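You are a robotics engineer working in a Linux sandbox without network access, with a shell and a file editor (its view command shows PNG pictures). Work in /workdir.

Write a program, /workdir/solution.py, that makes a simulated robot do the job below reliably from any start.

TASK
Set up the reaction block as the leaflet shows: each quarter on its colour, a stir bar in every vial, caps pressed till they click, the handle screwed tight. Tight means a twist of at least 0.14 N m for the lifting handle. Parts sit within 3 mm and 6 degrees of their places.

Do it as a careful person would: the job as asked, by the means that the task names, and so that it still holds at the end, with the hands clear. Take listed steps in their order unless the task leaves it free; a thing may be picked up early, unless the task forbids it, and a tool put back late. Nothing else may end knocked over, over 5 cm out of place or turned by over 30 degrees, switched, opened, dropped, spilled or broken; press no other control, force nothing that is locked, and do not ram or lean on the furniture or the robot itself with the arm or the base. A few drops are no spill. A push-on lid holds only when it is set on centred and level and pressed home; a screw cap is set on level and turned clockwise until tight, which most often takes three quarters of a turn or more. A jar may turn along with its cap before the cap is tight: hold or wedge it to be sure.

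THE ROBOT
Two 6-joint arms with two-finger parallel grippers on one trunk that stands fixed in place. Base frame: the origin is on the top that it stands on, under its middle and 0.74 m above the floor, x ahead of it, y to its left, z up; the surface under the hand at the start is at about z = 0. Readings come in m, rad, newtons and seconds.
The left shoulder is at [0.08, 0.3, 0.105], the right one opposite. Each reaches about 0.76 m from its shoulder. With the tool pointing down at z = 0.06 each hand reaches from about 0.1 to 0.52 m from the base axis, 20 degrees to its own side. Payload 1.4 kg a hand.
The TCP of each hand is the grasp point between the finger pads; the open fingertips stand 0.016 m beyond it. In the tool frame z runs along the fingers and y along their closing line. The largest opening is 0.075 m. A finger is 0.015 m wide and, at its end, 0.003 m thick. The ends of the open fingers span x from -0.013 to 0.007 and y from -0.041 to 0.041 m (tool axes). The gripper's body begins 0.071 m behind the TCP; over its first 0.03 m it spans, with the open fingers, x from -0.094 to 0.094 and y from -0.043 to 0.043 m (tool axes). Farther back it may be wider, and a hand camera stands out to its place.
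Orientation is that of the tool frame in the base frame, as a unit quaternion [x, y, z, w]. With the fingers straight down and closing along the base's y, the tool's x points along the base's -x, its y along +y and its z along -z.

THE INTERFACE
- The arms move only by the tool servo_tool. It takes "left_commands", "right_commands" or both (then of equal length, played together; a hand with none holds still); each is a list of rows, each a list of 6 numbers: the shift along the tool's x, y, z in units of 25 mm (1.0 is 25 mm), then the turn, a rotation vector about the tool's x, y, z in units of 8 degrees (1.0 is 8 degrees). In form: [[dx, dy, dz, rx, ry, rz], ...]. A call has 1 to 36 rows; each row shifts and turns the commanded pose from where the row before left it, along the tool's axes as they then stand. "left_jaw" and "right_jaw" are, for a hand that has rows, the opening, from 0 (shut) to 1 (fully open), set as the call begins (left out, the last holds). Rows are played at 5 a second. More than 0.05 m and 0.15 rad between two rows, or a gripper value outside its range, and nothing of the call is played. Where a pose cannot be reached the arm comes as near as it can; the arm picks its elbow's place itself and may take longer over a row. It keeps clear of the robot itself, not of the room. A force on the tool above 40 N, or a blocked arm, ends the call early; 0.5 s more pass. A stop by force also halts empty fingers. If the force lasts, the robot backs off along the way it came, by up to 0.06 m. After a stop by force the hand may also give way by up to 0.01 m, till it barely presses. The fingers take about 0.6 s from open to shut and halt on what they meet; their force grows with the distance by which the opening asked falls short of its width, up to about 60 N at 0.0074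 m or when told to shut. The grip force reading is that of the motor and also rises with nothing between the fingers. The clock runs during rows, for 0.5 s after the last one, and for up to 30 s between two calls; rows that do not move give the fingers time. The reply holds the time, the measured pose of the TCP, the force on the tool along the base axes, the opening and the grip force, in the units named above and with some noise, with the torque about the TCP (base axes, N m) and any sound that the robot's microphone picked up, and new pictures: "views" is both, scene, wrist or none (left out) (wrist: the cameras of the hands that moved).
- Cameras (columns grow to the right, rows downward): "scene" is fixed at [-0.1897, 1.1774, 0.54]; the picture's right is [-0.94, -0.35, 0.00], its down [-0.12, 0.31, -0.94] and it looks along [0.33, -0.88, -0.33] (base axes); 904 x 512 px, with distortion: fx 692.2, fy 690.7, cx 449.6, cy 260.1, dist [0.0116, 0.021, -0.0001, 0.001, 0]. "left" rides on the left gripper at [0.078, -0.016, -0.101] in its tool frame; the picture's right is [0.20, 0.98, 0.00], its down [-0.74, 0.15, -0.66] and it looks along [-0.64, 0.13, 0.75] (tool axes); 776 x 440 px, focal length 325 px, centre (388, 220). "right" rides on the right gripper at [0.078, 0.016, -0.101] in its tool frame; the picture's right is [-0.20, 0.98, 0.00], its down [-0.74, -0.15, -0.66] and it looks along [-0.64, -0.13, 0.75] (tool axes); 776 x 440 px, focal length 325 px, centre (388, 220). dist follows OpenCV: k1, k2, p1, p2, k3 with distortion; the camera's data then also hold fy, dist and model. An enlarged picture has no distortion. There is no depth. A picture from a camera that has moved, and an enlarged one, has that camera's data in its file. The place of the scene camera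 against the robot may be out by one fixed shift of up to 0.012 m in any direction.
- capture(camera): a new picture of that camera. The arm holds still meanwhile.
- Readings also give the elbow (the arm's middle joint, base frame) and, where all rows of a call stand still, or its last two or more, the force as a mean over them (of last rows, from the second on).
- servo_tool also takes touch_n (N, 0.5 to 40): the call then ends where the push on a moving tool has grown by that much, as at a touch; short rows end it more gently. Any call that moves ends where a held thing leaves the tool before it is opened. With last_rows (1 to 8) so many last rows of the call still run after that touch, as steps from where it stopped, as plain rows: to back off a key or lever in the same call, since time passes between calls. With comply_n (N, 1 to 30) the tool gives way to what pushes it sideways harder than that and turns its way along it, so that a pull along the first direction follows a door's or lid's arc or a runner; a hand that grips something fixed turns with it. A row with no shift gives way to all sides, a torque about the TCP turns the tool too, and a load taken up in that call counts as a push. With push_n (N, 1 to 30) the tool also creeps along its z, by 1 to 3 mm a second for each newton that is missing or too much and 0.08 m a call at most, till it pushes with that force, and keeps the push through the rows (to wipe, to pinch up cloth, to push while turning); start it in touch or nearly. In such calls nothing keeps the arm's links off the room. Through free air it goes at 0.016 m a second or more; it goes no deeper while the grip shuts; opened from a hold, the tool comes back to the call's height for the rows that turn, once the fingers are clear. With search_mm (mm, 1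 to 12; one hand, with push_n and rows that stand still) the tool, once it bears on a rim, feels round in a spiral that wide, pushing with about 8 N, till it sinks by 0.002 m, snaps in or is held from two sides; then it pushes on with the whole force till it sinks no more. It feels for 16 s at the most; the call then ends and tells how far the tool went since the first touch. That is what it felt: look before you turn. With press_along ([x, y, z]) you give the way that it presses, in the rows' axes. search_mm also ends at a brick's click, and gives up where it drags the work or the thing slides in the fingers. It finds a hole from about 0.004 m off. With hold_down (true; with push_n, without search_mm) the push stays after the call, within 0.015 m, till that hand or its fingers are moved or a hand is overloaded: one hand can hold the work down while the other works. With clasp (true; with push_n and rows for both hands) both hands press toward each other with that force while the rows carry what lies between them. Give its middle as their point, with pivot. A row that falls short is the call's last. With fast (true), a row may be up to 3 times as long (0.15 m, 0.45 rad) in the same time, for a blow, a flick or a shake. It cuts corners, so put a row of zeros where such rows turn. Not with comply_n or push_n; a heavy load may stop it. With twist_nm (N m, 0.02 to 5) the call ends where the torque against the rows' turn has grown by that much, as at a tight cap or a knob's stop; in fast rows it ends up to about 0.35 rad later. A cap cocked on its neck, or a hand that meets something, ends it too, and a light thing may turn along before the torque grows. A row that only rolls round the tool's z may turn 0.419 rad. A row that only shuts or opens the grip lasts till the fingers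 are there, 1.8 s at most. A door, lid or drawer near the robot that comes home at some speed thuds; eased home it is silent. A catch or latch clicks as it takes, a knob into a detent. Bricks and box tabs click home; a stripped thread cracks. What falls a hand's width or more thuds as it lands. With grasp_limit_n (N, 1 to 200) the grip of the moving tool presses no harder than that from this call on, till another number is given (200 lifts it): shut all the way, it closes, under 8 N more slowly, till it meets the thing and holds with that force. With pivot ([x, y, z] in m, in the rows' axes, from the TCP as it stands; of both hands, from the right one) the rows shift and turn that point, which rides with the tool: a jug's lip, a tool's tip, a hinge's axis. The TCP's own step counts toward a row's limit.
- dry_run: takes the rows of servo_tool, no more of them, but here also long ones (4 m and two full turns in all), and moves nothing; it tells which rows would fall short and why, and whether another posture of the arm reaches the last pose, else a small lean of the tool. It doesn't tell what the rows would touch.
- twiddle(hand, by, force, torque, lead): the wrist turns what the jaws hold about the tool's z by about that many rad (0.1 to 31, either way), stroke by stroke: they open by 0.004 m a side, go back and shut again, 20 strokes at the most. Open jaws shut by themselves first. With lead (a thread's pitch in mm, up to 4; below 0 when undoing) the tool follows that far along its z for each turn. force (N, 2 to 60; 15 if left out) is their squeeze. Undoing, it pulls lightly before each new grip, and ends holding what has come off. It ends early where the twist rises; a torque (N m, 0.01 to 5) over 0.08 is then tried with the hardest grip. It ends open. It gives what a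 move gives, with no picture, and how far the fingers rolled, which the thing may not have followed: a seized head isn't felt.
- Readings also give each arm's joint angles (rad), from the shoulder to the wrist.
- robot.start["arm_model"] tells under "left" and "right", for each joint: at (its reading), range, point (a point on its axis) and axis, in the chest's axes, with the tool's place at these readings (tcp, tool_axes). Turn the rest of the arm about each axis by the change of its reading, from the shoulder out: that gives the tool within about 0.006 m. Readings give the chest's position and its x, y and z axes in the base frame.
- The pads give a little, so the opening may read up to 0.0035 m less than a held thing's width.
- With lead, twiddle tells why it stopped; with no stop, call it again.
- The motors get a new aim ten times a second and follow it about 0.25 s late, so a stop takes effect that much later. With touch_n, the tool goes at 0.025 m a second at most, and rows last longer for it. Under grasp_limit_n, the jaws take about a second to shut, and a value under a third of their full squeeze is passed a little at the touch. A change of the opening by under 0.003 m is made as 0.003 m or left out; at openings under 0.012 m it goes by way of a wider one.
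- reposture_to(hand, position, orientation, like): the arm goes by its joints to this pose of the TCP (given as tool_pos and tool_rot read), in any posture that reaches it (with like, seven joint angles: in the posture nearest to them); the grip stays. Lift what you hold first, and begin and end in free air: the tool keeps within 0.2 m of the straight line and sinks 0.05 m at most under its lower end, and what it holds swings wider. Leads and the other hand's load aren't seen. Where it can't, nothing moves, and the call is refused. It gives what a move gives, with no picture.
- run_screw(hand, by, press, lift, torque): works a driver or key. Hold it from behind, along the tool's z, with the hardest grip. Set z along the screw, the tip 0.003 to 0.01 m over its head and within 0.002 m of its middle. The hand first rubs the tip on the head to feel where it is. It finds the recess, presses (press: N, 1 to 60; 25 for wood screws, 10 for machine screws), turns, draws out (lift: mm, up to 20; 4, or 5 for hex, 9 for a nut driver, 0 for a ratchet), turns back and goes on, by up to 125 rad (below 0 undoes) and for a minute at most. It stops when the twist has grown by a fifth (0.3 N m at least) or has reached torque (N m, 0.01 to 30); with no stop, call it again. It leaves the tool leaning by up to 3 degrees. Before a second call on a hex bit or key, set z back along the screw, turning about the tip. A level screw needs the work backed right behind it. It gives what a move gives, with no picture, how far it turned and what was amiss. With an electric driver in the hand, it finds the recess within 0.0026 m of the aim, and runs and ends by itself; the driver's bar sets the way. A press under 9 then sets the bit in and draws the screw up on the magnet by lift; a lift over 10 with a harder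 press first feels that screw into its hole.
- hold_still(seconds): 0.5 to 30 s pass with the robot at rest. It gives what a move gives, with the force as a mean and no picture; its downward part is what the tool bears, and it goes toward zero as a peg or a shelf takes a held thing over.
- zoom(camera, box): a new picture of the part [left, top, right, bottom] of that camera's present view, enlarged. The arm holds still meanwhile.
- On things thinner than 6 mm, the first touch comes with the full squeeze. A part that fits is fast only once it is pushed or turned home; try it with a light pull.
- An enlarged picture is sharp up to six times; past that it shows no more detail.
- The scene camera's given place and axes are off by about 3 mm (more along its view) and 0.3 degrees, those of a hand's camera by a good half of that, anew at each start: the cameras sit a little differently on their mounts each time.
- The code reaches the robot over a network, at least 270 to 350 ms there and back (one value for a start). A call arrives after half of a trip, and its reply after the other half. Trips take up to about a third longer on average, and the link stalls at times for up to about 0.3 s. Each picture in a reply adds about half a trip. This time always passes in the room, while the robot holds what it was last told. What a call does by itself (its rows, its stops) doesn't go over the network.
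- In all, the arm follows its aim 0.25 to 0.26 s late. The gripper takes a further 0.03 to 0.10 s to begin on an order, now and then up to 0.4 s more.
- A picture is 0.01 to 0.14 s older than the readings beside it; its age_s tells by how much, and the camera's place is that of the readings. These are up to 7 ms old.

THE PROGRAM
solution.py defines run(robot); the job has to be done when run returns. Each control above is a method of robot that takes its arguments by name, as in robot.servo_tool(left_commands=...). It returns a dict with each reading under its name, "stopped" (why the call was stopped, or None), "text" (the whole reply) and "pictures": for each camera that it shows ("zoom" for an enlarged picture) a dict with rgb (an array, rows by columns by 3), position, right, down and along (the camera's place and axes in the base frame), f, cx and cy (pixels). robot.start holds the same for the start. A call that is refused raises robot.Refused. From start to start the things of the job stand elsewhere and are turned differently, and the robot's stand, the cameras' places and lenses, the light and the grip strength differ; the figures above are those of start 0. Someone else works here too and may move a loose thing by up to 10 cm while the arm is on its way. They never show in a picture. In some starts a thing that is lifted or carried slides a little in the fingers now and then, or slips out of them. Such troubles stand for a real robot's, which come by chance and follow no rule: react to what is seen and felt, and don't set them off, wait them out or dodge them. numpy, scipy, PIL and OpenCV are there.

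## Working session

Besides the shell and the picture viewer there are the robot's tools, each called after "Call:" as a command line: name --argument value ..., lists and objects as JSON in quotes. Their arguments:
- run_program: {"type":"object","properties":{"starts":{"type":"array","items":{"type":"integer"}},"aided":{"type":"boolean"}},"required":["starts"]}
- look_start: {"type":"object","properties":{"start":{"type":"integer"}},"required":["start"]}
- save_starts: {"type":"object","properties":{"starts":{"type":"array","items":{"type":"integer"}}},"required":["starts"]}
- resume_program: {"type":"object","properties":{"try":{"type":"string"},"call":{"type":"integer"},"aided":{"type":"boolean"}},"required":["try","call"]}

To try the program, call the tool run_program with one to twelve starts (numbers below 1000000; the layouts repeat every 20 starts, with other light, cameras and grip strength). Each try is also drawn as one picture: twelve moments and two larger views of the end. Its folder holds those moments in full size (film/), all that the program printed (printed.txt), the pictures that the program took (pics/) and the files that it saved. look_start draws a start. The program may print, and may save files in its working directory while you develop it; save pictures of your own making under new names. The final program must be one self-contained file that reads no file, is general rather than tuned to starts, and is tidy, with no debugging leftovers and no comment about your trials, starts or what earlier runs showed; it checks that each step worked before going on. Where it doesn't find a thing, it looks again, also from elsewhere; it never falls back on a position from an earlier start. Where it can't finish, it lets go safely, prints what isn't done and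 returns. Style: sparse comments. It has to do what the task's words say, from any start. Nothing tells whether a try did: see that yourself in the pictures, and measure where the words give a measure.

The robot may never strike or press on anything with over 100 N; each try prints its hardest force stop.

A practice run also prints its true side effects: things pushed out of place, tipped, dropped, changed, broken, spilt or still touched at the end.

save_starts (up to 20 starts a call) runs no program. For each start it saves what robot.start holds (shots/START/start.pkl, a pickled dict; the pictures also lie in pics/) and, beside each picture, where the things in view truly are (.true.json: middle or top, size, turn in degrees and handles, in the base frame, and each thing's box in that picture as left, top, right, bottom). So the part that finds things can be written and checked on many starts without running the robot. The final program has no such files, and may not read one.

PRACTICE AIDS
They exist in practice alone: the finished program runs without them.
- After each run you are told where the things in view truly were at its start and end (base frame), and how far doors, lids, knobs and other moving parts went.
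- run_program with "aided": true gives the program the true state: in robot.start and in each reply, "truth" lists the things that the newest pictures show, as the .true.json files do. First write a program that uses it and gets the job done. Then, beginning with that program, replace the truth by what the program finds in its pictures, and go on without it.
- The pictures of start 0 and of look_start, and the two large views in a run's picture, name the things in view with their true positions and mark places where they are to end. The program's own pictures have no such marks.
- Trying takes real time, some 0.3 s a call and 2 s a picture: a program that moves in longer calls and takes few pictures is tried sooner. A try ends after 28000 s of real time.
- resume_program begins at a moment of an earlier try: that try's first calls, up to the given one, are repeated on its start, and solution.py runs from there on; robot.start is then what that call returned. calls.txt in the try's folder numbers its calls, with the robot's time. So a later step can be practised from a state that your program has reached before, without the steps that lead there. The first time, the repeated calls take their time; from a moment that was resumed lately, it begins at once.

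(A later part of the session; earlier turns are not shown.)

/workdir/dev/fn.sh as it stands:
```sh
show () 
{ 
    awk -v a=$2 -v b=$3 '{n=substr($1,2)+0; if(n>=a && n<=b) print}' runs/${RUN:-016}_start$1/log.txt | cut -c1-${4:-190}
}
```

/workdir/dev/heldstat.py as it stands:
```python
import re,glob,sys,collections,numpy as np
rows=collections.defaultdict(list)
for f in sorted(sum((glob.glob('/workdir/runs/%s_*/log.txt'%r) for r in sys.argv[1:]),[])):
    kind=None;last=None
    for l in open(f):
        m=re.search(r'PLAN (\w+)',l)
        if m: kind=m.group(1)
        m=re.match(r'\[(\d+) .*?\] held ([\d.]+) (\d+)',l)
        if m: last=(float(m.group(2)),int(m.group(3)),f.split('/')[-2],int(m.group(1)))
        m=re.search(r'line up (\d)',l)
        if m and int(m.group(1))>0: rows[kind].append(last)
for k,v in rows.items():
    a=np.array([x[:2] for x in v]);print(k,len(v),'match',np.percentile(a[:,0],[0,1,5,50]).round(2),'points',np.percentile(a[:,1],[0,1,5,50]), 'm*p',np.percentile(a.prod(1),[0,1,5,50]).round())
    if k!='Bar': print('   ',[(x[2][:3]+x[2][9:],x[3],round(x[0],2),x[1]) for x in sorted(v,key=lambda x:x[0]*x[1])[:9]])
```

```bash
cd /workdir; python3 dev/heldstat.py 015 016 017 018 020 021 023 | grep -A1 -E "^Vial" | cut -c1-600; cat src/f_room.py
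```

```text
Vial 450 match [0.32 0.49 0.56 0.74] points [32.   41.49 58.45 69.  ] m*p [20. 23. 34. 53.]
    [('02064', 273, 0.49, 42), ('02064', 295, 0.69, 32), ('02064', 274, 0.54, 41), ('02383', 328, 0.32, 70), ('01724', 294, 0.52, 45), ('0154', 282, 0.53, 44), ('0154', 280, 0.64, 37), ('0154', 278, 0.58, 42), ('01724', 293, 0.53, 48)]
def finger_points():
    points = []
    for z in np.array([16, 13, 10, 6, 2, -3, -8, -14, -21, -29, -38, -47, -57, -71]) * 1e-3:
        back, thick = (np.interp(-z, -FINGER[:, 0], FINGER[:, k]) for k in (1, 2))
        points += [grid(np.linspace(back, FINGER_EDGE, 2 + int((FINGER_EDGE - back) / (0.006 - z / 7))), (0, thick), [z])]
    return np.vstack(points)


def barrel(r, centres, R=np.eye(3), n=8):
    return (np.array(centres)[:, None] + r * heading(np.arange(n) * 2 * np.pi / n) @ R.T).reshape(-1, 3)


FINGER_POINTS = finger_points()
BODY_POINTS = np.vstack([grid(np.linspace(-0.094, 0.009, 8), np.linspace(-0.043, 0.043, 7), [-0.071]),
                         grid(np.linspace(-0.094, 0.009, 4), (-0.043, 0.043), [-0.09]),
                         barrel(0.03, [[-0.044, 0, z] for z in (-0.115, -0.14, -0.165, -0.19)])])
CAMERA_POINTS = np.vstack([grid((0.064, 0.079, 0.094), (-0.031, -0.016, 0), (-0.087, -0.102, -0.118)),
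                           grid((0.025, 0.045), (-0.02, 0), (-0.095, -0.115))])
WRIST_POINTS = np.vstack([grid((0.013, 0.05, 0.1), (-0.03, 0.03), (0.03, 0.1)),
                          barrel(0.035, [[0, -0.035, 0], [0, 0.035, 0]], about(0, np.pi / 2), 6)])
FORE_POINTS = barrel(0.032, [[x, 0, 0.06] for x in (0.06, 0.11, 0.16, 0.2)], about(1, np.pi / 2), 6)
FAR = 0.03
FLOOR_GRID = grid(np.arange(-0.02, 0.66, 0.004), np.arange(-0.6, 0.68, 0.004), [0])
HIGH_POSTURE = [-0.2, 1.45, 1.3, 0]


def hand_points(arm, gap):
    finger = FINGER_POINTS + np.asarray(gap)[..., None, None] * EY / 2
    rest = np.vstack([BODY_POINTS, CAMERA_POINTS * [1, arm.side, 1]])
    return np.concatenate([finger, finger * [1, -1, 1], np.broadcast_to(rest, finger.shape[:-2] + rest.shape)], -2)


@functools.lru_cache(None)
def skin(shape):
    P = np.vstack([e[0] for eye in heading(np.arange(3.0)) for e in shape.edges(eye)])
    return P[np.unique(np.round(P / 0.005), axis=0, return_index=True)[1]]


def load_of(arm):
    return put(arm.held.local, skin(arm.held.shape)) if arm.held else None


def own_clearance(arm, q, hand):
    """Roughly how far the hand keeps from the arm's mount, turret and upper arm, and from the trunk, as the motors see it."""
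    q = q - arm.params[:6]
    upper, _, _, tool = links(arm.base, q)
    P = put(tool, hand)
    return np.min([block(P - arm.base, (-0.043, -0.079, -1), (0.043, 0.079, 0.091)),
                   tube(P - arm.base - 0.011 * heading(q[..., :1]), 0, 0.054, 0, 0.145),
                   tube(put(inv(upper), P), 0, 0.041, 0, UPPER), tube(P, 0, 0.06, 0, 0.6)], (0, -1))


class Room:
    """Everything known to stand about, and the ways between."""

    def __init__(self):
        self.parts, self.ground = [], 0.105
        self.fixtures = [Part(Post(0.06, 0.08), pose()), Part(Post(0.045, 0.6), pose())]
        self.fixtures += [Part(Post(0.05, 0.15), pose([0.06, y, 0])) for y in (-0.3, 0.3)]

    def obstacles(self, skip=()):
        return [p for p in self.parts + self.fixtures if p not in skip and not p.holder]

    def distance(self, P, skip=(), floor=None):
        """How far each set of points (..., n, 3) keeps from everything, counted up to FAR."""
        sets = P.reshape((-1,) + P.shape[-2:])
        low, high = sets.min(1), sets.max(1)
        out = np.minimum(low[:, 2] - (self.ground if floor is None else floor), FAR)
        for part in self.obstacles(skip):
            middle, reach = put(part.T, part.shape.middle), part.shape.bound + FAR
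            rows = np.flatnonzero((norm(np.clip(middle, low, high) - middle) < reach) & (out > -0.004))
            if len(rows):
                D = sets[rows] - middle
                i, j = np.nonzero(np.einsum("ijk,ijk->ij", D, D) < reach ** 2)
                np.minimum.at(out, rows[i], part.shape.distance(D[i, j] @ part.T[:3, :3] + part.shape.middle))
        return out.reshape(P.shape[:-2])

    def clearance(self, arm, q, gap, load=None, skip=(), floor=None):
        _, fore, wrist, tool = links(arm.base, q)
        hand = hand_points(arm, gap) if load is None else np.vstack([hand_points(arm, gap), load])
        points = np.concatenate([put(tool, hand), put(wrist, WRIST_POINTS), put(fore, FORE_POINTS)], -2)
        own = np.minimum(own_clearance(arm, q, hand), tube(points - arm.base * [1, -1, 1], 0, 0.06, 0, 0.4).min(-1))
        return np.minimum(np.maximum(own, 0.3 * own + 0.004), self.distance(points, skip, floor))

    def shade(self, eyes, targets, skip=()):
        """How nearly other things hide the targets, from 0 to 1."""
        rays = np.reshape(targets, (-1, 1, 3)) + unit(eyes - targets)[:, None] * np.arange(0.015, 0.11, 0.008)[:, None]
        return ramp(self.distance(rays, skip, -1), 0.012, -0.003)

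    def dimness(self, eyes, targets, skip=()):
        """A cost for looking at the targets from a low angle, or past other things."""
        return 0.7 * (1 - unit(eyes - targets)[:, 2] ** 2) + 1.3 * self.shade(eyes, targets, skip)

    def stoop(self, arm, q, gap):
        """How low the hand comes, and how deep its outer parts dip among the low things on the table."""
        tool = forward(arm.base, q)
        P = put(tool, hand_points(arm, gap))
        return P[..., 2].min(-1), (ramp(radius(P - tool[..., None, :3, 3]), 0.03, 0.07) * ramp(P[..., 2], 0.03, 0.012)).max(-1)

    def free_spots(self, parts):
        """Level places on the table or a board, clear of everything, some for one arm and some for the other."""
        size, (bare, height) = max(parts[0].shape.outer + 0.004, 0.024), self.level
        P = (FLOOR_GRID + height[:, None] * EZ)[(bare > size) & (abs(FLOOR_GRID[:, 1]) < 0.5) & (FLOOR_GRID[:, 0] > 0.1)]
        body = barrel(size, [EZ * 0.02, EZ * 0.05])
        clear = self.distance(P[:, None] + np.vstack([body, EZ * 0.02]), parts if len(parts) == 1 else (), -1)
        P, clear = P[clear > 0.012], clear[clear > 0.012]
        reach = np.array([abs(radius(P - arm.base) - 0.3) for arm in self.arms])
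        out = []
        for worry in [reach.max(0), reach[0], reach[1]] * 2 + [reach.max(0)] * 2:
            crowded = sum(ramp(radius(P - p), 0.09, 0.04) for p in out)
            if len(P):
                out.append(P[(np.maximum(worry, 0.03) - 3 * clear + crowded).argmin()])
        return np.reshape(out, (-1, 3))

    def surplus(self, arm, corners, gap, load):
        """A path through the corners, and by how much it is clearer than it needs to be."""
        path = np.vstack([np.linspace(a, b, 2 + int(abs(b - a).max() / 0.02)) for a, b in zip(corners, corners[1:])])
        clear = self.clearance(arm, path, gap, load)
        run = np.r_[0, np.cumsum(norm(np.diff(forward(arm.base, path)[:, :3, 3], axis=0)))]
        wanted = np.minimum(0.02, np.minimum(min(clear[0], 0.005) + 0.1 * run, min(clear[-1], 0.005) + 0.1 * (run[-1] - run)))
        return (clear - wanted).min(), path

    def escape(self, arm, q, gap, load):
        """A place a little way off in the open, which the hand reaches from q in a straight move."""
        tool = forward(arm.base, q)
        ways = grid(np.arange(12) * 30 * DEG, np.array([5, 30, 60]) * DEG)
        ways = np.vstack([heading(ways[:, 0]) * np.cos(ways[:, 1:]) + EZ * np.sin(ways[:, 1:]), EZ, -tool[:3, 2]]) * 0.07
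        J = (forward(arm.base, q + 1e-4 * np.eye(6)[:3])[:, :3, 3] - tool[:3, 3]) / 1e-4
        ends = np.vstack([inverse(arm.base, shifted(np.tile(tool, (len(ways), 1, 1)), ways)),
                          q + np.c_[ways @ np.linalg.inv(J), 0 * ways]])
        ends = ends[(arm.leeway(ends) > min(arm.leeway(q), 0) - 1e-6) & (abs(ends - q).max(1) < 0.8)]
        if not len(ends):
            return q
        share = np.linspace(0.12, 1, 8)
        clear = self.clearance(arm, q + (ends - q)[:, None] * share[:, None], gap, load)
        height = forward(arm.base, ends)[:, 2, 3]
        return ends[((clear - 0.01 * share).min(1) + 0.1 * clear.mean(1) + 0.03 * height).argmax()]

    def route(self, arm, goal, gap, start=None):
        """A path to the goal: straight in joint space or, if need be, with the shoulder raised on the way."""
        start, best = arm.angles if start is None else start, (-np.inf, None)
        load = load_of(arm)
        least = min(arm.leeway(start), arm.leeway(goal), 0) - 1e-6
        for cramped in (False, True):
            ends = [self.escape(arm, q, gap, load) if cramped else q for q in (start, goal)]
            raised = [[q - [q[0] * swing, lift, 0, 0, 0, 0] for swing, lift in ((0, 0), (0, 0.12), (0, 0.25), (0, 0.45), (0.3, 0.25))]
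                      + [np.r_[0.7 * q[0], HIGH_POSTURE, q[5]]] for q in ends]
            ways = [[raised[0][i], raised[1][j]] for i, j in sorted(itertools.product(range(6), repeat=2), key=sum)]
            for way in ways + [[raised[0][i], raised[0][5], raised[1][5], raised[1][i]] for i in (1, 2, 4)]:
                corners = [start, ends[0], *way, ends[1], goal]
                if arm.leeway(np.array(corners)).min() >= least:
                    best = max(best, self.surplus(arm, corners, gap, load), key=lambda b: b[0])
                    if best[0] > -0.001:
                        return best[1]
        return best[1] if best[0] > -0.008 else None
```

```bash
cd /workdir; source dev/fn.sh; echo ---85; RUN=023 show 85 140 185 170 | grep -vE "align|sink|inspect"| head -50; echo ---81;  grep -E "FAULTS|CHAOS|TROUBLE|LOST|seek|STOPPED|Hopeless:|PLAN" runs/023_start81/log.txt | grep -v "torque grew" | cut -c1-170
```

```text
---85
[140 288 cpu27] gap 0.0136 0.0145
[143 294 cpu27] in hand 0.7903 59 TR [ 2.7 -7.7  2.2] tilt 1/1
[146 300 cpu27] put down 0.003 [ 0.013 -0.027  1.165] [ 1.9  -0.5   2.9  -0.05  0.18 -0.04]
[147 301 cpu27] put down 0.006 [0.456 0.019 4.203] [ 2.9   0.2   5.5   0.09  0.17 -0.09]
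[150 306 cpu27] PLAN Quarter yellow 1.8403 left [332. 384.  23.] tilt 15.0  [382.418  54.255  68.973]
[154 312 cpu28] at grasp [ 0.907  0.061 -0.006] [ 0.907  0.061 -0.006] [-0.9   0.2   1.   -0.03 -0.03 -0.04]
[155 314 cpu28] gap 0.0115 0.0131
[160 323 cpu28] held 0.8553 66 [  -3.589   -1.066    1.281   11.445 -121.196   21.769] TR [ 0.6 -1.8  0.3] tilt 7/6
[160 323 cpu28] line up 0 [ 1.999 -4.055 -2.327] [4.517 4.78  1.149]
[160 323 cpu28] TROUBLE the part slid in the fingers
[160 323 cpu28] TROUBLE the place is out of reach with this grip
[162 326 cpu28] in hand 0.8809 66 TR [-10.1 -10.1   4.4] tilt 17/16
[162 326 cpu28] TROUBLE the place is out of reach with this grip
[164 329 cpu28] in hand 0.8321 62 TR [-10.7  -9.5   4.6] tilt 27/26
[164 329 cpu28] TROUBLE the place is out of reach with this grip
[166 332 cpu28] in hand 0.7747 63 TR [-11.5  -8.8   4.3] tilt 38/37
[166 332 cpu28] TROUBLE a part did not go in
[168 337 cpu29] in hand 0.9355 66 TR [-8.9  0.8 -2.8] tilt 2/1
[171 342 cpu29] put down 0.003 [ 1.323 -1.241  5.731] [ 0.4  -2.5   3.7   0.08  0.11  0.04]
[174 346 cpu31] PLAN Quarter yellow 3.7901 left [136. -20.  17.] tilt 45.0  [382.418  54.255  68.973]
[178 355 cpu31] at grasp [ 1.092 -0.354  0.814] [ 1.092 -0.354  0.814] [-1.4   0.    1.9   0.06  0.01  0.08]
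[179 356 cpu31] gap 0.0108 0.0138
[182 361 cpu31] held 0.7109 60 [  1.721  -1.604   1.983 -20.168  32.21    1.148] TR [-0.9  1.5 -1.8] tilt 7/7
---81
[0 0 cpu1] FAULTS {'Bar', 'Handle'}
[53 135 cpu20] PLAN Ring white 1.7737 left [429.431 441.199  16.351] tilt 15.0  [352.134 114.329  62.434]
[79 187 cpu21] PLAN Quarter red 2.9497 left [478.295 297.549  15.726] tilt 7.5  [377.783  87.589  68.103]
[103 229 cpu23] PLAN Quarter green 2.3535 left [235.612 254.535  20.152] tilt 7.5  [326.648 141.076  68.763]
[128 270 cpu26] PLAN Quarter yellow 1.8808 left [273.826 523.948  18.953] tilt 15.0  [378.956 139.902  68.056]
[148 304 cpu29] PLAN Quarter blue 4.0937 left [256.775 366.268  20.809] tilt 15.0 relay [300. 424.   6.]
[163 331 cpu29] PLAN Quarter blue 1.8757 left [300. 424.  23.] tilt 15.0  [325.475  88.763  68.81 ]
[184 367 cpu31] PLAN Handle black 0.6135 left [394.618 298.548  34.887] tilt 22.5  [352.675 114.352 102.43 ]
[193 383 cpu32] CHAOS Handle [404.276 299.472  56.747]
[195 386 cpu32] LOST Handle [408.76  299.097  58.123]
[200 393 cpu32] seek 0 None None
[202 396 cpu34] seek 1 (array([0.41 , 0.302, 0.032]), np.float64(7.911624495130308), np.float64(0.63)) None
[202 396 cpu35] PLAN Handle black 0.6274 left [410.217 302.456  32.39 ] tilt 22.5  [352.675 114.352 102.43 ]
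[273 655 cpu44] PLAN Vial label 1.4514 left [419.199 -36.397  31.823] tilt 22.5  [379.162 140.804  73.053]
[298 711 cpu55] PLAN Vial label 1.1111 left [ 240.524 -229.088   34.706] tilt 37.5  [326.598 140.952  73.765]
[330 769 cpu61] PLAN Vial label 1.71 right [ 485.786 -204.917   31.494] tilt 45.0  [378.598  87.825  73.092]
[362 829 cpu64] PLAN Vial label 2.561 right [ 196.25  -131.78    11.751] tilt 52.5  [325.596  89.158  73.808]
[385 870 cpu67] PLAN Bar label 1.7906 left [ 282.65  -109.786   14.854] tilt 30.0  [380.105 141.151 146.247]
[408 926 cpu71] CHAOS Bar blind [-0.419 -1.317 -7.101] 0.018
[412 932 cpu73] PLAN Bar label 2.3895 left [283.991 -39.368  14.804] tilt 22.5  [379.689  88.466 146.283]
[435 972 cpu76] PLAN Bar label 1.8013 left [ 280.782 -180.511   15.391] tilt 22.5  [327.666 140.697 146.957]
[464 1026 cpu80] PLAN Bar label 1.1608 right [ 280.435 -249.569   13.361] tilt 30.0  [326.135  89.202 147.008]
[487 1066 cpu85] PLAN Cap orange 2.7632 left [349.334  -6.81    7.339] tilt 15.0  [379.691 140.677 126.951]
[517 1130 cpu97] PLAN Cap orange 3.4645 right [ 418.705 -253.091    3.759] tilt 37.5  [379.169  87.183 126.989]
[546 1185 cpu104] PLAN Cap orange 3.3475 right [ 349.152 -309.959    1.584] tilt 15.0 relay [340. -60.   6.]
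[557 1209 cpu106] TROUBLE the place is out of reach with this grip
[565 1222 cpu107] PLAN Cap orange 1.0028 left [169.467  49.467   5.8  ] tilt 22.5  [327.182 140.882 127.662]
[568 1234 cpu108] TROUBLE a part had shifted
[568 1234 cpu109] PLAN Cap orange 0.9935 left [167.67   42.651   6.172] tilt 22.5  [327.182 140.882 127.662]
[595 1278 cpu112] PLAN Cap orange 1.5491 right [ 284.746 -298.699    6.016] tilt 30.0  [325.695  88.54  127.712]
[606 1300 cpu113] TROUBLE the part slid in the fingers
[606 1300 cpu113] TROUBLE the place is out of reach with this grip
[608 1304 cpu113] TROUBLE the place is out of reach with this grip
[610 1307 cpu114] TROUBLE the place is out of reach with this grip
[612 1310 cpu114] TROUBLE a part did not go in
[621 1325 cpu118] PLAN Cap orange 3.134 right [168.     45.926   5.8  ] tilt 30.0  [326.245  88.182 127.705]
[635 1383 cpu118] TROUBLE the grip failed
[635 1383 cpu122] PLAN Cap orange 3.4102 right [166.649  44.252   5.317] tilt 30.0  [326.245  88.182 127.705]
[636 1383 cpu123] TROUBLE the robot refused: row 7 steps farther than a row can; nothing moved
[636 1383 cpu127] PLAN Cap orange 3.5097 left [166.649  44.252   5.317] tilt 15.0  [326.245  88.182 127.705]
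[637 1397 cpu127] STOPPED stopped in row 17 (right hand): the force on the tool passed its limit at 40 N (the readings are from after the stop); the command
[637 1397 cpu127] TROUBLE the arm fell short
[637 1397 cpu131] PLAN Cap orange 3.5586 left [166.649  44.252   5.317] tilt 30.0  [326.245  88.182 127.705]
[673 1462 cpu135] TROUBLE a part caught on its seat
[692 1488 cpu136] TROUBLE a part caught on its seat
[709 1514 cpu138] TROUBLE a part caught on its seat
[711 1516 cpu138] TROUBLE a part did not go in
[719 1531 cpu143] PLAN Cap orange 4.2929 right [112.    -21.926   5.8  ] tilt 30.0  [326.966  88.177 127.695]
[772 1625 cpu146] TROUBLE a part caught on its seat
[788 1650 cpu148] TROUBLE a part caught on its seat
[809 1684 cpu150] TROUBLE a part caught on its seat
[811 1686 cpu150] TROUBLE a part did not go in
[821 1703 cpu155] PLAN Cap orange 4.5011 right [ 332. -216.   12.] tilt 22.5  [327.727  87.461 127.686]
[866 1780 cpu159] PLAN Probe orange 0.8829 left [373.813 253.803  51.455] tilt 22.5  [362.189  62.145  73.329]
```

```bash
cd /workdir; source dev/fn.sh; RUN=023 show 81 546 870 165 | grep -vE "align 0.[6-9]"| head -150
```

```text
[546 1185 cpu104] PLAN Cap orange 3.3475 right [ 349.152 -309.959    1.584] tilt 15.0 relay [340. -60.   6.]
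[548 1194 cpu105] inspect Cap 0.8387 [-1.084 -0.708  3.051 12.653 -9.277 -3.522] TR [6.  7.7 4.4] tilt 12/12
[550 1197 cpu105] inspect Cap 0.862 [-0.366  0.128 -0.107  0.665  1.775  0.503] TR [6.3 7.6 4.5] tilt 12/12
[553 1203 cpu105] at grasp [-1.182  0.851  0.862] [-1.182  0.851  0.862] [-0.7  -1.    3.5   0.01 -0.02  0.07]
[554 1204 cpu105] gap 0.0324 0.0338
[557 1209 cpu106] in hand 0.8976 56 TR [-0.6  4.9  3.9] tilt 3/1
[557 1209 cpu106] TROUBLE the place is out of reach with this grip
[559 1214 cpu106] in hand 0.8666 57 TR [-2.   0.4  0.7] tilt 16/15
[562 1218 cpu106] put down 0.003 [ 0.988 -0.773  3.199] [ 0.1  -0.4   4.2  -0.14  0.14  0.03]
[565 1222 cpu107] PLAN Cap orange 1.0028 left [169.467  49.467   5.8  ] tilt 22.5  [327.182 140.882 127.662]
[568 1234 cpu108] inspect Cap 0.8416 [  -1.901   -6.817    0.373   20.51     8.787 2356.267] TR [-1.7  2.3 -0.2] tilt 0/1
[568 1234 cpu108] TROUBLE a part had shifted
[568 1234 cpu109] PLAN Cap orange 0.9935 left [167.67   42.651   6.172] tilt 22.5  [327.182 140.882 127.662]
[570 1238 cpu109] inspect Cap 0.8461 [-1.637  0.165 -0.459  0.702  1.733 -0.046] TR [-0.   2.2  0.3] tilt 0/1
[572 1242 cpu109] at grasp [ 0.893 -0.446  0.016] [ 0.893 -0.446  0.016] [ 0.6   0.4   1.6   0.08  0.   -0.02]
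[573 1244 cpu109] gap 0.0319 0.0338
[576 1250 cpu110] held 0.708 49 [-0.765  0.219 -0.828  0.293 -0.036 -0.052] TR [ 63.3  -5.2 -66.1] tilt 0/10
[578 1252 cpu110] held 0.8228 50 [-0.23  -0.019  0.265  0.61  -2.744 -0.25 ] TR [ 51.9   1.3 -14.6] tilt 0/1
[578 1252 cpu110] line up 0 [-0.327 -0.381  0.763] [ 0.551  0.067 -0.2  ]
[579 1252 cpu111] held 0.8355 50 [-0.007  0.002  0.01  -0.243 -0.006  0.085] TR [ 51.9   1.3 -14.6] tilt 0/1
[579 1252 cpu111] line up 1 [-0.275 -0.397  2.768] [ 0.56   0.134 -0.2  ]
[582 1258 cpu111] sink 0.0 [ 1.814 -0.988  7.059] [ 1.4  -0.1   4.1   0.06  0.03  0.01]
[584 1262 cpu111] sink 0.0 [ 2.154 -1.541  6.497] [ 3.1  -0.7   4.7   0.06  0.05 -0.01]
[586 1266 cpu111] lowered 0.0012
[587 1267 cpu111] press 4 [-0.369  0.827  0.594] [0.049 0.032 0.027] [-3.5   2.2  -0.1  -0.01 -0.07 -0.05] 0.0319
[588 1268 cpu111] press 7 [-0.303  0.89   0.321] [0.044 0.098 0.053] [-0.1   0.7   5.5   0.02 -0.07 -0.03] 0.0319
[589 1270 cpu111] press 10 [-0.809  1.163  0.211] [ 0.164  0.169 -0.06 ] [-0.5   0.8   9.4   0.05 -0.02  0.  ] 0.0319
[590 1271 cpu111] press 13 [-0.283  0.843 -0.255] [0.223 0.123 0.01 ] [ 1.    0.4  13.6   0.02 -0.05 -0.05] 0.0319
[591 1272 cpu111] press 16 [ 0.178  0.723 -0.196] [ 0.347 -0.051  0.19 ] [ 1.8   1.   18.3   0.03 -0.05 -0.11] 0.0319
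[592 1273 cpu111] HEARD snap
[592 1273 cpu111] press 20 [-1.074  0.721 -1.845] [0.617 0.425 0.074] [ 1.2   0.7  18.5   0.06 -0.14 -0.02] 0.0319
[595 1278 cpu112] PLAN Cap orange 1.5491 right [ 284.746 -298.699    6.016] tilt 30.0  [325.695  88.54  127.712]
[598 1286 cpu112] inspect Cap 0.9004 [ -1.326  -0.185   1.558  -2.018 -11.714  35.725] TR [6.6 5.9 3.4] tilt 20/20
[600 1290 cpu112] at grasp [-1.424 -0.453 -0.267] [-1.424 -0.453 -0.267] [-0.7   1.9   3.8  -0.08  0.11 -0.05]
[601 1291 cpu112] gap 0.0322 0.0338
[606 1300 cpu113] SLID? 0.8823 [ -10.337   -1.1      3.979  -22.625 -187.797   11.813]
[606 1300 cpu113] held 0.8823 44 [ -10.337   -1.1      3.979  -22.625 -187.797   11.813] TR [-8.7 -5.   7.1] tilt 17/10
[606 1300 cpu113] line up 0 [ 9.045  6.815 -2.892] [-8.207  6.608  0.503]
[606 1300 cpu113] TROUBLE the part slid in the fingers
[606 1300 cpu113] TROUBLE the place is out of reach with this grip
[608 1304 cpu113] in hand 0.668 54 TR [-12.2  -1.   10.1] tilt 17/11
[608 1304 cpu113] TROUBLE the place is out of reach with this grip
[610 1307 cpu114] SLID? 0.6409 [-0.311 -0.163  0.507 -0.411 -0.983 -0.197]
[610 1307 cpu114] in hand 0.6409 64 TR [-16.1  -1.6   9.4] tilt 28/21
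[610 1307 cpu114] TROUBLE the place is out of reach with this grip
[612 1310 cpu114] in hand 0.6649 55 TR [-11.    0.4   5. ] tilt 39/35
[612 1310 cpu114] TROUBLE a part did not go in
[614 1314 cpu114] in hand 0.8827 55 TR [-1.7 -0.5  2.5] tilt 12/13
[617 1320 cpu114] put down 0.003 [-0.456 -0.284  0.512] [-0.3  -2.1   2.1  -0.07  0.14 -0.01]
[618 1321 cpu114] put down 0.006 [-0.456 -0.284  3.512] [ 0.8   0.6   4.6  -0.03  0.17 -0.05]
[621 1325 cpu118] PLAN Cap orange 3.134 right [168.     45.926   5.8  ] tilt 30.0  [326.245  88.182 127.705]
[623 1331 cpu118] inspect Cap 0.8716 [   -1.441    -1.694    -0.482   -14.467     9.193 -1570.934] TR [-1.6  0.7  0.7] tilt 0/1
[632 1373 cpu118] at grasp [ 5.413 -1.594 13.681] [ 5.413 -1.594 13.681] [ 1.3  -4.   -0.2  -0.01  0.05  0.09]
[635 1383 cpu118] TROUBLE the grip failed
[635 1383 cpu122] PLAN Cap orange 3.4102 right [166.649  44.252   5.317] tilt 30.0  [326.245  88.182 127.705]
[636 1383 cpu123] TROUBLE the robot refused: row 7 steps farther than a row can; nothing moved
[636 1383 cpu127] PLAN Cap orange 3.5097 left [166.649  44.252   5.317] tilt 15.0  [326.245  88.182 127.705]
[637 1397 cpu127] STOPPED stopped in row 17 (right hand): the force on the tool passed its limit at 40 N (the readings are from after the stop); the command
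[637 1397 cpu127] TROUBLE the arm fell short
[637 1397 cpu131] PLAN Cap orange 3.5586 left [166.649  44.252   5.317] tilt 30.0  [326.245  88.182 127.705]
[640 1412 cpu132] inspect Cap 0.7972 [ 0.108 -2.355  1.41   1.062  1.905  0.286] TR [-1.8  3.1 -0.7] tilt 0/1
[643 1417 cpu132] at grasp [ 0.594 -1.728  1.977] [ 0.561 -0.434 -0.188] [-0.5  -2.8   3.2   0.06  0.02  0.13]
[644 1418 cpu132] gap 0.0324 0.0338
[647 1423 cpu132] held 0.7714 50 [-1.817  0.146 -1.225  1.835 -4.609 -1.017] TR [-0.2  0.7 -4.1] tilt 4/4
[649 1427 cpu133] align 0.5738 cam [ -1.711   1.798  -1.079   2.813  -4.38  -14.042]
[649 1427 cpu133] held 0.8219 52 [ 0.065  0.005  0.013  1.332  2.83  -0.78 ] TR [  0.3  53.6 -19.1] tilt 0/1
[649 1427 cpu133] line up 0 [-2.668  1.368  1.284] [0.25  0.204 0.271]
[651 1429 cpu133] align 0.5898 cam [-0.134  0.584 -0.823  0.262  1.384 -5.032]
[651 1429 cpu133] held 0.814 52 [ 0.163  0.049 -0.193 -1.328  2.105  0.758] TR [ -2.2  55.7 -15.9] tilt 0/1
[651 1429 cpu133] line up 1 [-0.181 -0.674  0.037] [ 0.01  -0.065  0.193]
[652 1429 cpu133] held 0.7831 56 [-0.01  -0.005  0.024  0.423  0.676 -0.227] TR [ 0.4  2.3 -2.6] tilt 0/1
[652 1429 cpu133] line up 2 [ 0.221 -0.284 -0.215] [ 0.162 -0.028  0.104]
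[653 1432 cpu133] sink 0.0 [ 0.549 -0.941  9.971] [ 1.9  -3.2   7.2   0.    0.15 -0.01]
[655 1435 cpu133] sink 0.0 [ 0.333 -1.427 10.293] [ 2.3  -1.4   5.6   0.    0.17 -0.02]
[657 1440 cpu133] lowered 0.01
[660 1443 cpu134] align 0.5778 cam [-0.818  0.671  0.101 -1.29   0.737 -3.607]
[660 1443 cpu134] held 0.8191 50 [-0.103 -0.027  0.025 -0.322  2.337  0.18 ] TR [ -3.2  51.5 -18.1] tilt 0/1
[660 1443 cpu134] line up 0 [-0.108  2.128  0.295] [ 0.415 -0.373  0.454]
[663 1446 cpu134] align 0.5751 cam [ 0.096  0.522 -1.012  0.069  2.358 -1.217]
[663 1446 cpu134] held 0.8128 52 [-0.005 -0.018  0.069  1.137  2.03  -0.666] TR [ -2.4  53.8 -14.8] tilt 0/1
[663 1446 cpu134] line up 1 [-0.816 -0.16  -1.039] [ 0.096 -0.203  0.044]
[664 1446 cpu134] align 0.5707 cam [ 0.083  0.203 -0.11  -1.155  0.176 -2.094]
[664 1446 cpu135] held 0.8229 50 [ 0.081  0.003 -0.112 -0.471 -0.169  0.257] TR [ -2.4  53.6 -14.8] tilt 0/1
[664 1446 cpu135] line up 2 [-0.818 -0.031 -1.094] [ 0.129 -0.217  0.088]
[668 1453 cpu135] sink 0.0 [-1.02   0.207  9.192] [ 2.2  -2.1   7.4   0.04  0.08 -0.03]
[670 1456 cpu135] sink 0.0 [-0.418 -0.192  8.87 ] [ 0.1  -3.4   9.5  -0.1   0.16  0.04]
[672 1461 cpu135] lowered 0.008
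[673 1462 cpu135] TROUBLE a part caught on its seat
[675 1464 cpu135] in hand 0.7174 56 TR [5.1 3.6 4.8] tilt 10/10
[677 1466 cpu136] held 0.7099 49 [-0.173  0.018  0.24   0.535 -2.67  -0.192] TR [ 26.9  63.6 -64.2] tilt 0/7
[679 1469 cpu136] align 0.5643 cam [ 1.852  0.01   0.013 -3.035 -1.855  0.123]
[679 1469 cpu136] held 0.7732 51 [-0.042 -0.074  0.128  2.287  3.153 -1.419] TR [ 0.6 -0.2 -3. ] tilt 1/1
[679 1469 cpu136] line up 0 [1.918 0.336 0.171] [ 0.445 -0.055 -0.167]
[682 1473 cpu136] align 0.586 cam [ 0.26   0.489 -0.266  2.145 -0.895  0.448]
[682 1473 cpu136] held 0.7525 56 [ 0.047 -0.024 -0.003  1.107  1.224 -0.719] TR [ 0.2  0.4 -3.4] tilt 1/1
[682 1473 cpu136] line up 1 [ 0.258  0.776 -1.4  ] [-0.319 -0.005  0.255]
[687 1480 cpu136] sink 0.0 [ 1.128 -1.747  8.934] [ 2.9  -4.1   5.9   0.03  0.05  0.  ]
[689 1483 cpu136] sink 0.0 [ 2.077 -1.901  5.704] [ 3.2  -2.8   5.5   0.01  0.1  -0.04]
[691 1487 cpu136] lowered 0.0059
[692 1488 cpu136] TROUBLE a part caught on its seat
[694 1491 cpu137] in hand 0.7 56 TR [3.9 2.2 5.2] tilt 10/9
[696 1493 cpu137] held 0.717 49 [-0.186  0.059  0.134 -1.682 -5.095  1.087] TR [ 29.1  58.7 -62.8] tilt 0/7
[698 1496 cpu138] align 0.5666 cam [ 1.675  0.599 -1.138 -4.445 -1.976  0.265]
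[698 1496 cpu138] held 0.822 51 [ 0.115 -0.112 -0.185  1.964  1.093 -1.179] TR [ 0.9  0.8 -3.2] tilt 1/1
[698 1496 cpu138] line up 0 [ 1.097  0.291 -0.669] [ 0.294  0.218 -0.215]
[699 1496 cpu138] align 0.5561 cam [-0.019  0.029  0.035 -0.653 -0.49  -0.722]
[699 1496 cpu138] held 0.8108 51 [-0.001 -0.004  0.066  0.331  1.277 -0.242] TR [ 0.8  0.8 -3.2] tilt 1/1
[699 1496 cpu138] line up 1 [1.187 0.357 1.31 ] [ 0.381  0.187 -0.176]
[704 1504 cpu138] sink 0.0 [ 0.598 -0.138 11.003] [ 2.1  -1.2   7.1  -0.02  0.11 -0.02]
[706 1508 cpu138] sink 0.0 [ 0.271 -0.451 11.154] [ 2.7  -2.8   8.2  -0.02  0.15 -0.04]
[708 1512 cpu138] lowered 0.0107
[709 1514 cpu138] TROUBLE a part caught on its seat
[711 1516 cpu138] in hand 0.7073 56 TR [5.  3.5 3.3] tilt 10/10
[711 1516 cpu138] TROUBLE a part did not go in
[713 1522 cpu139] in hand 0.783 55 TR [10.2 -4.6 -0. ] tilt 17/16
[716 1527 cpu139] put down 0.003 [ 0.076 -0.751  4.574] [ 0.5  -2.5   7.2   0.01 -0.06 -0.03]
[719 1531 cpu143] PLAN Cap orange 4.2929 right [112.    -21.926   5.8  ] tilt 30.0  [326.966  88.177 127.695]
[722 1547 cpu143] inspect Cap 0.8687 [  10.655   -9.616    0.874    8.866   12.142 1570.683] TR [ 0.3 -1.5 -0.7] tilt 0/1
[724 1552 cpu144] inspect Cap 0.8677 [-1.129 -1.118 -0.345  0.54   1.494  0.027] TR [ 1.4 -0.4 -0.3] tilt 0/1
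[731 1563 cpu144] at grasp [ 1.06  -4.508 -0.801] [ 2.514 -1.149 -0.312] [ 0.2  -3.4  -0.5  -0.01  0.02  0.04]
[732 1564 cpu144] gap 0.0326 0.0338
[735 1571 cpu144] held 0.891 48 [-0.419 -0.059 -0.191  1.439 -8.91  -0.827] TR [ 18.6  60.7 -68.8] tilt 0/7
[738 1575 cpu145] held 0.8646 50 [-0.009  0.042 -0.027 -1.454 -1.086  0.834] TR [ -3.9  57.3 -15.2] tilt 0/1
[738 1575 cpu145] line up 0 [ 1.495 -2.291 -2.674] [ 0.101 -0.263  0.356]
[741 1578 cpu145] held 0.8567 51 [ 0.021  0.034 -0.005 -0.47   0.88   0.263] TR [ -3.2  53.3 -16.6] tilt 0/1
[741 1578 cpu145] line up 1 [0.818 1.697 0.782] [-0.37   0.214 -0.151]
[747 1586 cpu145] sink 0.0 [-0.462  0.345 10.063] [ 2.6   4.2   6.6  -0.11  0.07 -0.03]
[749 1591 cpu145] sink 0.0 [-0.243 -0.589  9.456] [ 2.9   4.5   5.3  -0.1   0.09  0.05]
[751 1596 cpu145] lowered 0.0077
[755 1600 cpu145] held 0.8497 51 [-0.03  -0.043  0.01   0.616 10.846 -0.359] TR [ -1.1  52.1 -18.6] tilt 0/1
[755 1600 cpu146] line up 0 [-1.595  1.019  0.801] [ 0.542 -0.071 -0.055]
[758 1603 cpu146] held 0.8803 57 [ 0.132  0.    -0.17   0.085  0.275 -0.043] TR [ -2.9  54.9 -14.5] tilt 0/1
[758 1603 cpu146] line up 1 [ 0.2   -1.79  -1.355] [-0.016 -0.254  0.221]
[761 1606 cpu146] held 0.8737 50 [-0.089  0.01   0.157 -0.311  0.467  0.182] TR [ -3.9  53.5 -15.5] tilt 0/1
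[761 1606 cpu146] line up 2 [ 1.257 -0.416 -0.356] [0.085 0.202 0.014]
[767 1615 cpu146] sink 0.0 [ 0.922  0.458 10.457] [ 4.1   6.5   7.3  -0.14  0.07 -0.08]
[769 1619 cpu146] sink 0.0 [-1.113  1.106 10.249] [ 3.7   3.2   4.   -0.07  0.11  0.08]
[771 1624 cpu146] lowered 0.01
[772 1625 cpu146] TROUBLE a part caught on its seat
[774 1628 cpu146] in hand 0.8428 57 TR [4.8 6.6 6.3] tilt 5/4
[776 1630 cpu147] held 0.833 50 [-0.005 -0.022  0.     0.192 -0.097 -0.115] TR [ 16.7  78.5 -67.2] tilt 0/4
[778 1632 cpu148] held 0.8902 51 [-0.026  0.059  0.043 -1.642 -0.102  0.94 ] TR [ -3.7  55.9 -18.7] tilt 0/1
[778 1632 cpu148] line up 0 [ 1.609 -1.035  0.838] [-0.551  0.23   0.054]
[780 1635 cpu148] held 0.8617 56 [ 0.003 -0.018 -0.017  0.496 -0.338 -0.267] TR [ -1.   55.4 -14.2] tilt 0/1
[780 1635 cpu148] line up 1 [-1.167 -0.54  -1.605] [ 0.285 -0.317 -0.251]
[783 1640 cpu148] sink 0.0 [ 0.411  0.831 10.385] [ 4.2   6.3   6.6  -0.15  0.08 -0.02]
[785 1644 cpu148] sink 0.0 [-1.227  1.554 10.889] [ 3.1   2.6   5.9  -0.08  0.12  0.07]
[787 1649 cpu148] lowered 0.0103
[788 1650 cpu148] TROUBLE a part caught on its seat
[790 1652 cpu148] in hand 0.8951 57 TR [5.3 6.7 4.8] tilt 5/5
```

```bash
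cd /workdir; cat src/e_arm.py | sed -n 1,234p
```

```text
DOWN = -np.eye(6)[2]
# Doubt about each joint's zero, its sag under gravity and its play, and about the camera's mount.
MODEL_DOUBT = np.r_[[3 * DEG] * 6, np.array([1e-4, 0.04, 0.04, 0.15, 0.4, 0.2]) * DEG, np.array([0.06] + [0.03] * 5) * DEG,
                    [0.0015] * 3, [0.25 * DEG] * 3]
MODEL_USUAL = np.r_[np.zeros(6), np.array([0, 0.07, 0.04, 0.3, 0.7, 0.3]) * DEG, np.array([0.12] + [0.03] * 5) * DEG, np.zeros(6)]


def torques(base, q, point, wrench):
    """What a force and a torque at that point do to each joint."""
    upper, fore, wrist, tool = links(base, q)
    yaw_point = put(wrist, EX * WRIST)
    points = np.array([base, upper[:3, 3], fore[:3, 3], wrist[:3, 3], yaw_point, yaw_point])
    axes = np.array([EZ, upper[:3, 1], upper[:3, 1], upper[:3, 1], wrist[:3, 2], tool[:3, 2]])
    return ((np.cross(np.asarray(point)[..., None, :] - points, wrench[:3]) + wrench[3:]) * axes).sum(-1)


def gravity_torques(base, q):
    upper, fore, wrist, tool = links(base, q)
    centres = [(upper + fore)[:3, 3] / 2, (fore + wrist)[:3, 3] / 2, put(wrist, EX * WRIST), put(tool, np.array([-0.035, 0, -0.09]))]
    masses = np.array([1.2, 1.0, 0.5, 0.9])[:, None] * (np.arange(6) <= np.array([1, 2, 3, 5])[:, None])
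    return (masses * torques(base, q, centres, 9.8 * DOWN)).sum(0)


class Model:
    """Where the hand and its camera truly are, given what the motors read."""

    def __init__(self, name, start):
        self.name, self.side = name, 1 if name == "left" else -1
        self.base = np.array([0.06, 0.3 * self.side, 0])
        self.mount = pose([0.0776, -0.016 * self.side, -0.101], about(2, (90 - 11.72 * self.side) * DEG) @ about(0, -41.07 * DEG))
        self.params, self.link, self.drift, self.balance = MODEL_USUAL.copy(), None, np.zeros(6), np.ones(3, np.float32)
        self.read(start)
        picture = start["pictures"][name]
        self.optics, view = (picture["f"], picture["cx"], picture["cy"]), View(picture, self)
        fingers = np.median(view.smooth[cv2.erode(np.uint8(~view.free), np.ones((15, 15))) > 0], axis=0) + 1
        self.balance = np.float32(fingers.mean() / fingers)

    def read(self, reply):
        a = reply[self.name + "_joint angles"]
        self.q = np.array([-self.side * a[0], a[1], a[3], a[4], self.side * (a[5] - np.pi / 2), -self.side * a[6]])
        self.link = self.q if self.link is None else np.clip(self.link, self.q - 0.002, self.q + 0.002)
        self.gap = reply[self.name + "_finger_gap"]
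        self.wrench = np.r_[reply[self.name + "_force"], reply[self.name + "_wrist_torque"]]  #dbg

    def joints(self):
        return self.q, gravity_torques(self.base, self.q), (self.q - self.link) / 0.002

    def true_angles(self, joints):
        q, torque, play = joints
        return q + self.params[:6] + self.params[6:12] * torque - self.params[12:18] * play + self.drift

    def true_pose(self, joints):
        return forward(self.base, self.true_angles(joints))

    @property
    def angles(self):
        return self.true_angles(self.joints())

    @property
    def tool(self):
        return forward(self.base, self.angles)

    @property
    def lens(self):
        return nudged(self.mount, self.params[18:])


def calibrate(arms, stirrer, sightings):
    """Fits both arms' models and the stirrer's place to the camera poses that were measured against the stirrer."""
    start, n = stirrer.T, len(MODEL_USUAL)
    doubt = np.r_[MODEL_DOUBT, MODEL_DOUBT, 0.1, 0.1, 0.001, 0.1 * DEG, 0.1 * DEG, 1.0]

    def misfit(x):
        for k, arm in enumerate(arms):
            arm.params = MODEL_USUAL + (x * doubt)[k * n:k * n + n]
        stirrer.T = nudged(start, (x * doubt)[-6:])
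        return np.array([weight @ change(arm.true_pose(joints) @ arm.lens, stirrer.T @ seen) for arm, joints, seen, weight in sightings])

    x = np.r_[np.concatenate([arm.params - MODEL_USUAL for arm in arms]), np.zeros(6)] / doubt
    for scale in (30, 10, 4, 4):
        r = misfit(x)
        trust = 1 / np.sqrt(1 + (norm(r) / scale) ** 2)[:, None]
        J = np.array([((misfit(x + 1e-4 * e) - r) * trust).ravel() / 1e-4 for e in np.eye(len(x))]).T
        x = x - np.linalg.solve(J.T @ J + np.eye(len(x)), J.T @ (r * trust).ravel() + x)
    return norm(misfit(x))


def sighting(view, stirrer):
    noise = view.spread * 2 + np.diag(np.repeat([0.0004, 0.08 * DEG], 3) ** 2)
    return view.arm, view.joints, inv(stirrer.T) @ view.cam, np.linalg.inv(np.linalg.cholesky(noise))


FRICTION = np.array([4.7, 8.5, 9.2, 6.5, 4, 4.7]) * 1e-3
LEAST_MOVE = np.array([0.8, 0.8, 0.9, 1.3, 1.8, 4]) * 1e-3
SAG = np.array([0, 0, -0.002, 0, 0, 0])
STIFFNESS = np.array([80, 80, 80, 10, 10, 10])
OPEN = 0.075


class Trouble(Exception):
    pass


class Slipped(Exception):
    pass


def eased(length, step):
    """Marks along a way, with the steps short at its start and shorter still at its end."""
    for n in itertools.count(1):
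        steps = np.minimum(step, np.minimum(0.014 * np.arange(1, n + 1), 0.003 * 2.3 ** np.arange(n)[::-1].clip(0, 9)))
        if steps.sum() >= length:
            return np.r_[0, np.cumsum(steps)] * length / steps.sum()


class Arm(Model):
    """Moves along paths of true joint angles, and learns how far its joints trail their commands."""

    def __init__(self, cell, name):
        super().__init__(name, cell.robot.start)
        self.cell, self.held, self.stopped, self.aim, self.failed = cell, None, None, None, []
        self.command, self.strain, self.sense = self.q.copy(), 0, np.zeros(6)
        self.sag, self.friction = SAG.copy(), FRICTION.copy()

    def motor_angles(self, q):
        return q - self.params[:6] - self.params[6:12] * gravity_torques(self.base, q - self.params[:6]) - self.drift

    def leeway(self, q):
        return leeway(q - self.params[:6]) - 0.02

    def give(self, q, wrench, point=np.zeros(3)):
        """How far the joints yield when that point of the tool's frame exerts this force and torque."""
        return torques(self.base, q, put(forward(self.base, q), point), wrench) / STIFFNESS

    def strides(self, path):
        """The shift and the turn of the tool from each point of a path to the next."""
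        tools = forward(self.base, path)
        D = inv(tools[:-1]) @ tools[1:]
        return D[:, :3, 3], turn_of(D[:, :3, :3])

    def play(self, commands, jaw=None, **options):
        if jaw is not None:
            options[self.name + "_jaw"] = float(np.clip(jaw / OPEN, 0, 1))
        marks = np.vstack([self.command, np.clip(commands, LOW - 0.1 * np.eye(6)[2], HIGH - 0.004)])
        shifts, turns = self.strides(marks)
        splits = np.maximum(norm(shifts) / 0.046, norm(turns) / 0.143).astype(int)
        commands = np.vstack([np.linspace(a, b, n + 2)[1:] for a, b, n in zip(marks, marks[1:], splits)])
        for k in range(0, len(commands), 36):
            shifts, turns = self.strides(np.vstack([self.command, commands[k:k + 36]]))
            reply = self.cell.call("servo_tool", **{self.name + "_commands": np.c_[shifts / 0.025, turns / (8 * DEG)].tolist()}, **options)
            self.command = commands[k:k + 36][-1]
            self.stopped = reply["stopped"] or next((f"out of reach: {reply[key]}" for key in reply if "out of reach" in key), None)
            if self.stopped:
                log('STOPPED', self.stopped[:130])
                self.command, self.strain, self.sense = self.q.copy(), 0, np.zeros(6)
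                if "would meet" in self.stopped and self.aim is not None:
                    self.failed += [self.aim] * 2
                break
        if self.held and (self.gap < self.held_gap - 0.005 or "left the tool" in (self.stopped or "")):
            raise Slipped("a part slipped out of the fingers")

    def bear(self, q, strain, step=0.006):
        """Commands these motor angles and some more, whether or not the arm can follow."""
        command, self.strain, self.sense = q + self.sag + strain, strain, np.zeros(6)
        shifts, turns = self.strides(np.array([self.command, command]))
        self.play(np.linspace(self.command, command, 2 + int(max(norm(shifts[0]), 0.25 * norm(turns[0])) / step))[1:])

    def follow(self, path, step=0.035, free=True, push=0, **options):
        path = np.vstack([self.angles, path])
        shifts, turns = self.strides(path)
        effort = np.maximum.reduce([norm(shifts), norm(turns) * 0.28, abs(np.diff(path, axis=0)).max(1) * 0.28])
        time = np.r_[0, np.cumsum(effort + 1e-9)]
        path = np.array([np.interp(eased(time[-1], step), time, column) for column in path.T]).T
        idle = self.q + self.sag
        command = np.clip(self.command - self.strain, idle - 1.5 * self.friction, idle + 1.5 * self.friction)
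        commands, rest, sense = [], path[0], np.zeros(6)
        for q in path[1:]:
            moves = abs(q - rest) > LEAST_MOVE
            sense, rest = np.where(moves, np.sign(q - rest), sense), np.where(moves, q, rest)
            command = np.where(moves, self.motor_angles(q) + self.sag + sense * (self.friction + self.params[12:18]), command)
            self.strain = self.give(q, push * DOWN, self.held.local[:3, 3]) if push else 0
            commands.append(command + self.strain)
        self.sense = np.where(sense, sense, self.sense)
        self.play(np.array(commands), **options)
        if free and not self.stopped:
            self.learn(sense)

    def glide(self, T, step=0.012, **options):
        """Moves the tool in a straight line. Where the wrist is at its end, the tool leans instead."""
        start = self.tool
        d = change(start, T)
        shares = np.linspace(0, 1, 2 + int(max(norm(d[:3]) / 0.005, norm(d[3:]) / 0.03)))[1:]
        tools = np.array([nudged(start, d * s) for s in shares])
        q = inverse(self.base, tools)
        q[:, 3] = np.minimum(q[:, 3], HIGH[3] + self.params[3] - 0.01)
        self.follow(inverse(self.base, pose(tools[:, :3, 3], forward(self.base, q)[:, :3, :3])), step, **options)

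    def miss(self, T, point):
        """How far a point of the tool's frame is from where it would be with the tool at T."""
        return put(self.tool, point) - put(T, point)

    def trim(self, T):
        """Adds what is missing to the command. A joint that has to turn back first crosses most of its band of friction."""
        error = np.clip(inverse(self.base, T) - self.angles, -0.03, 0.03)
        sense = np.sign(error) * (abs(error) > LEAST_MOVE)
        command = self.command + abs(sense) * (0.7 * error + (sense - self.sense) * (0.75 * self.friction + self.params[12:18]))
        self.sense = np.where(sense, sense, self.sense)
        self.play(np.linspace(self.command, command, 3)[1:])

    def settle(self, T, point=np.zeros(3), within=0.001, tries=3):
        for k in range(tries):
            miss = self.miss(T, point)
            if norm(miss * [1, 1, 0.5]) > within:
                (self.glide if norm(miss) > 0.003 and k < 2 else self.trim)(T)

    def relax(self):
        self.bear(self.q, 0, 0.012)

    def grip(self, opening, **options):
        self.play(self.command[None], opening, **options)

    def align(self, view):
        self.drift = self.drift + inverse(self.base, view.tool) - self.true_angles(view.joints)
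        view.update()

    def learn(self, sense):
        surplus = np.clip(self.command - self.q - self.sag - sense * self.friction, -0.007, 0.007) * abs(sense)
        self.sag += 0.5 * surplus
        self.friction = np.clip(self.friction + 0.15 * sense * surplus, 0.5 * FRICTION, 1.6 * FRICTION)
        excess = self.sag - np.clip(self.sag, SAG - 0.006, SAG + 0.006)
        self.sag, self.command = self.sag - excess, self.command - excess
```

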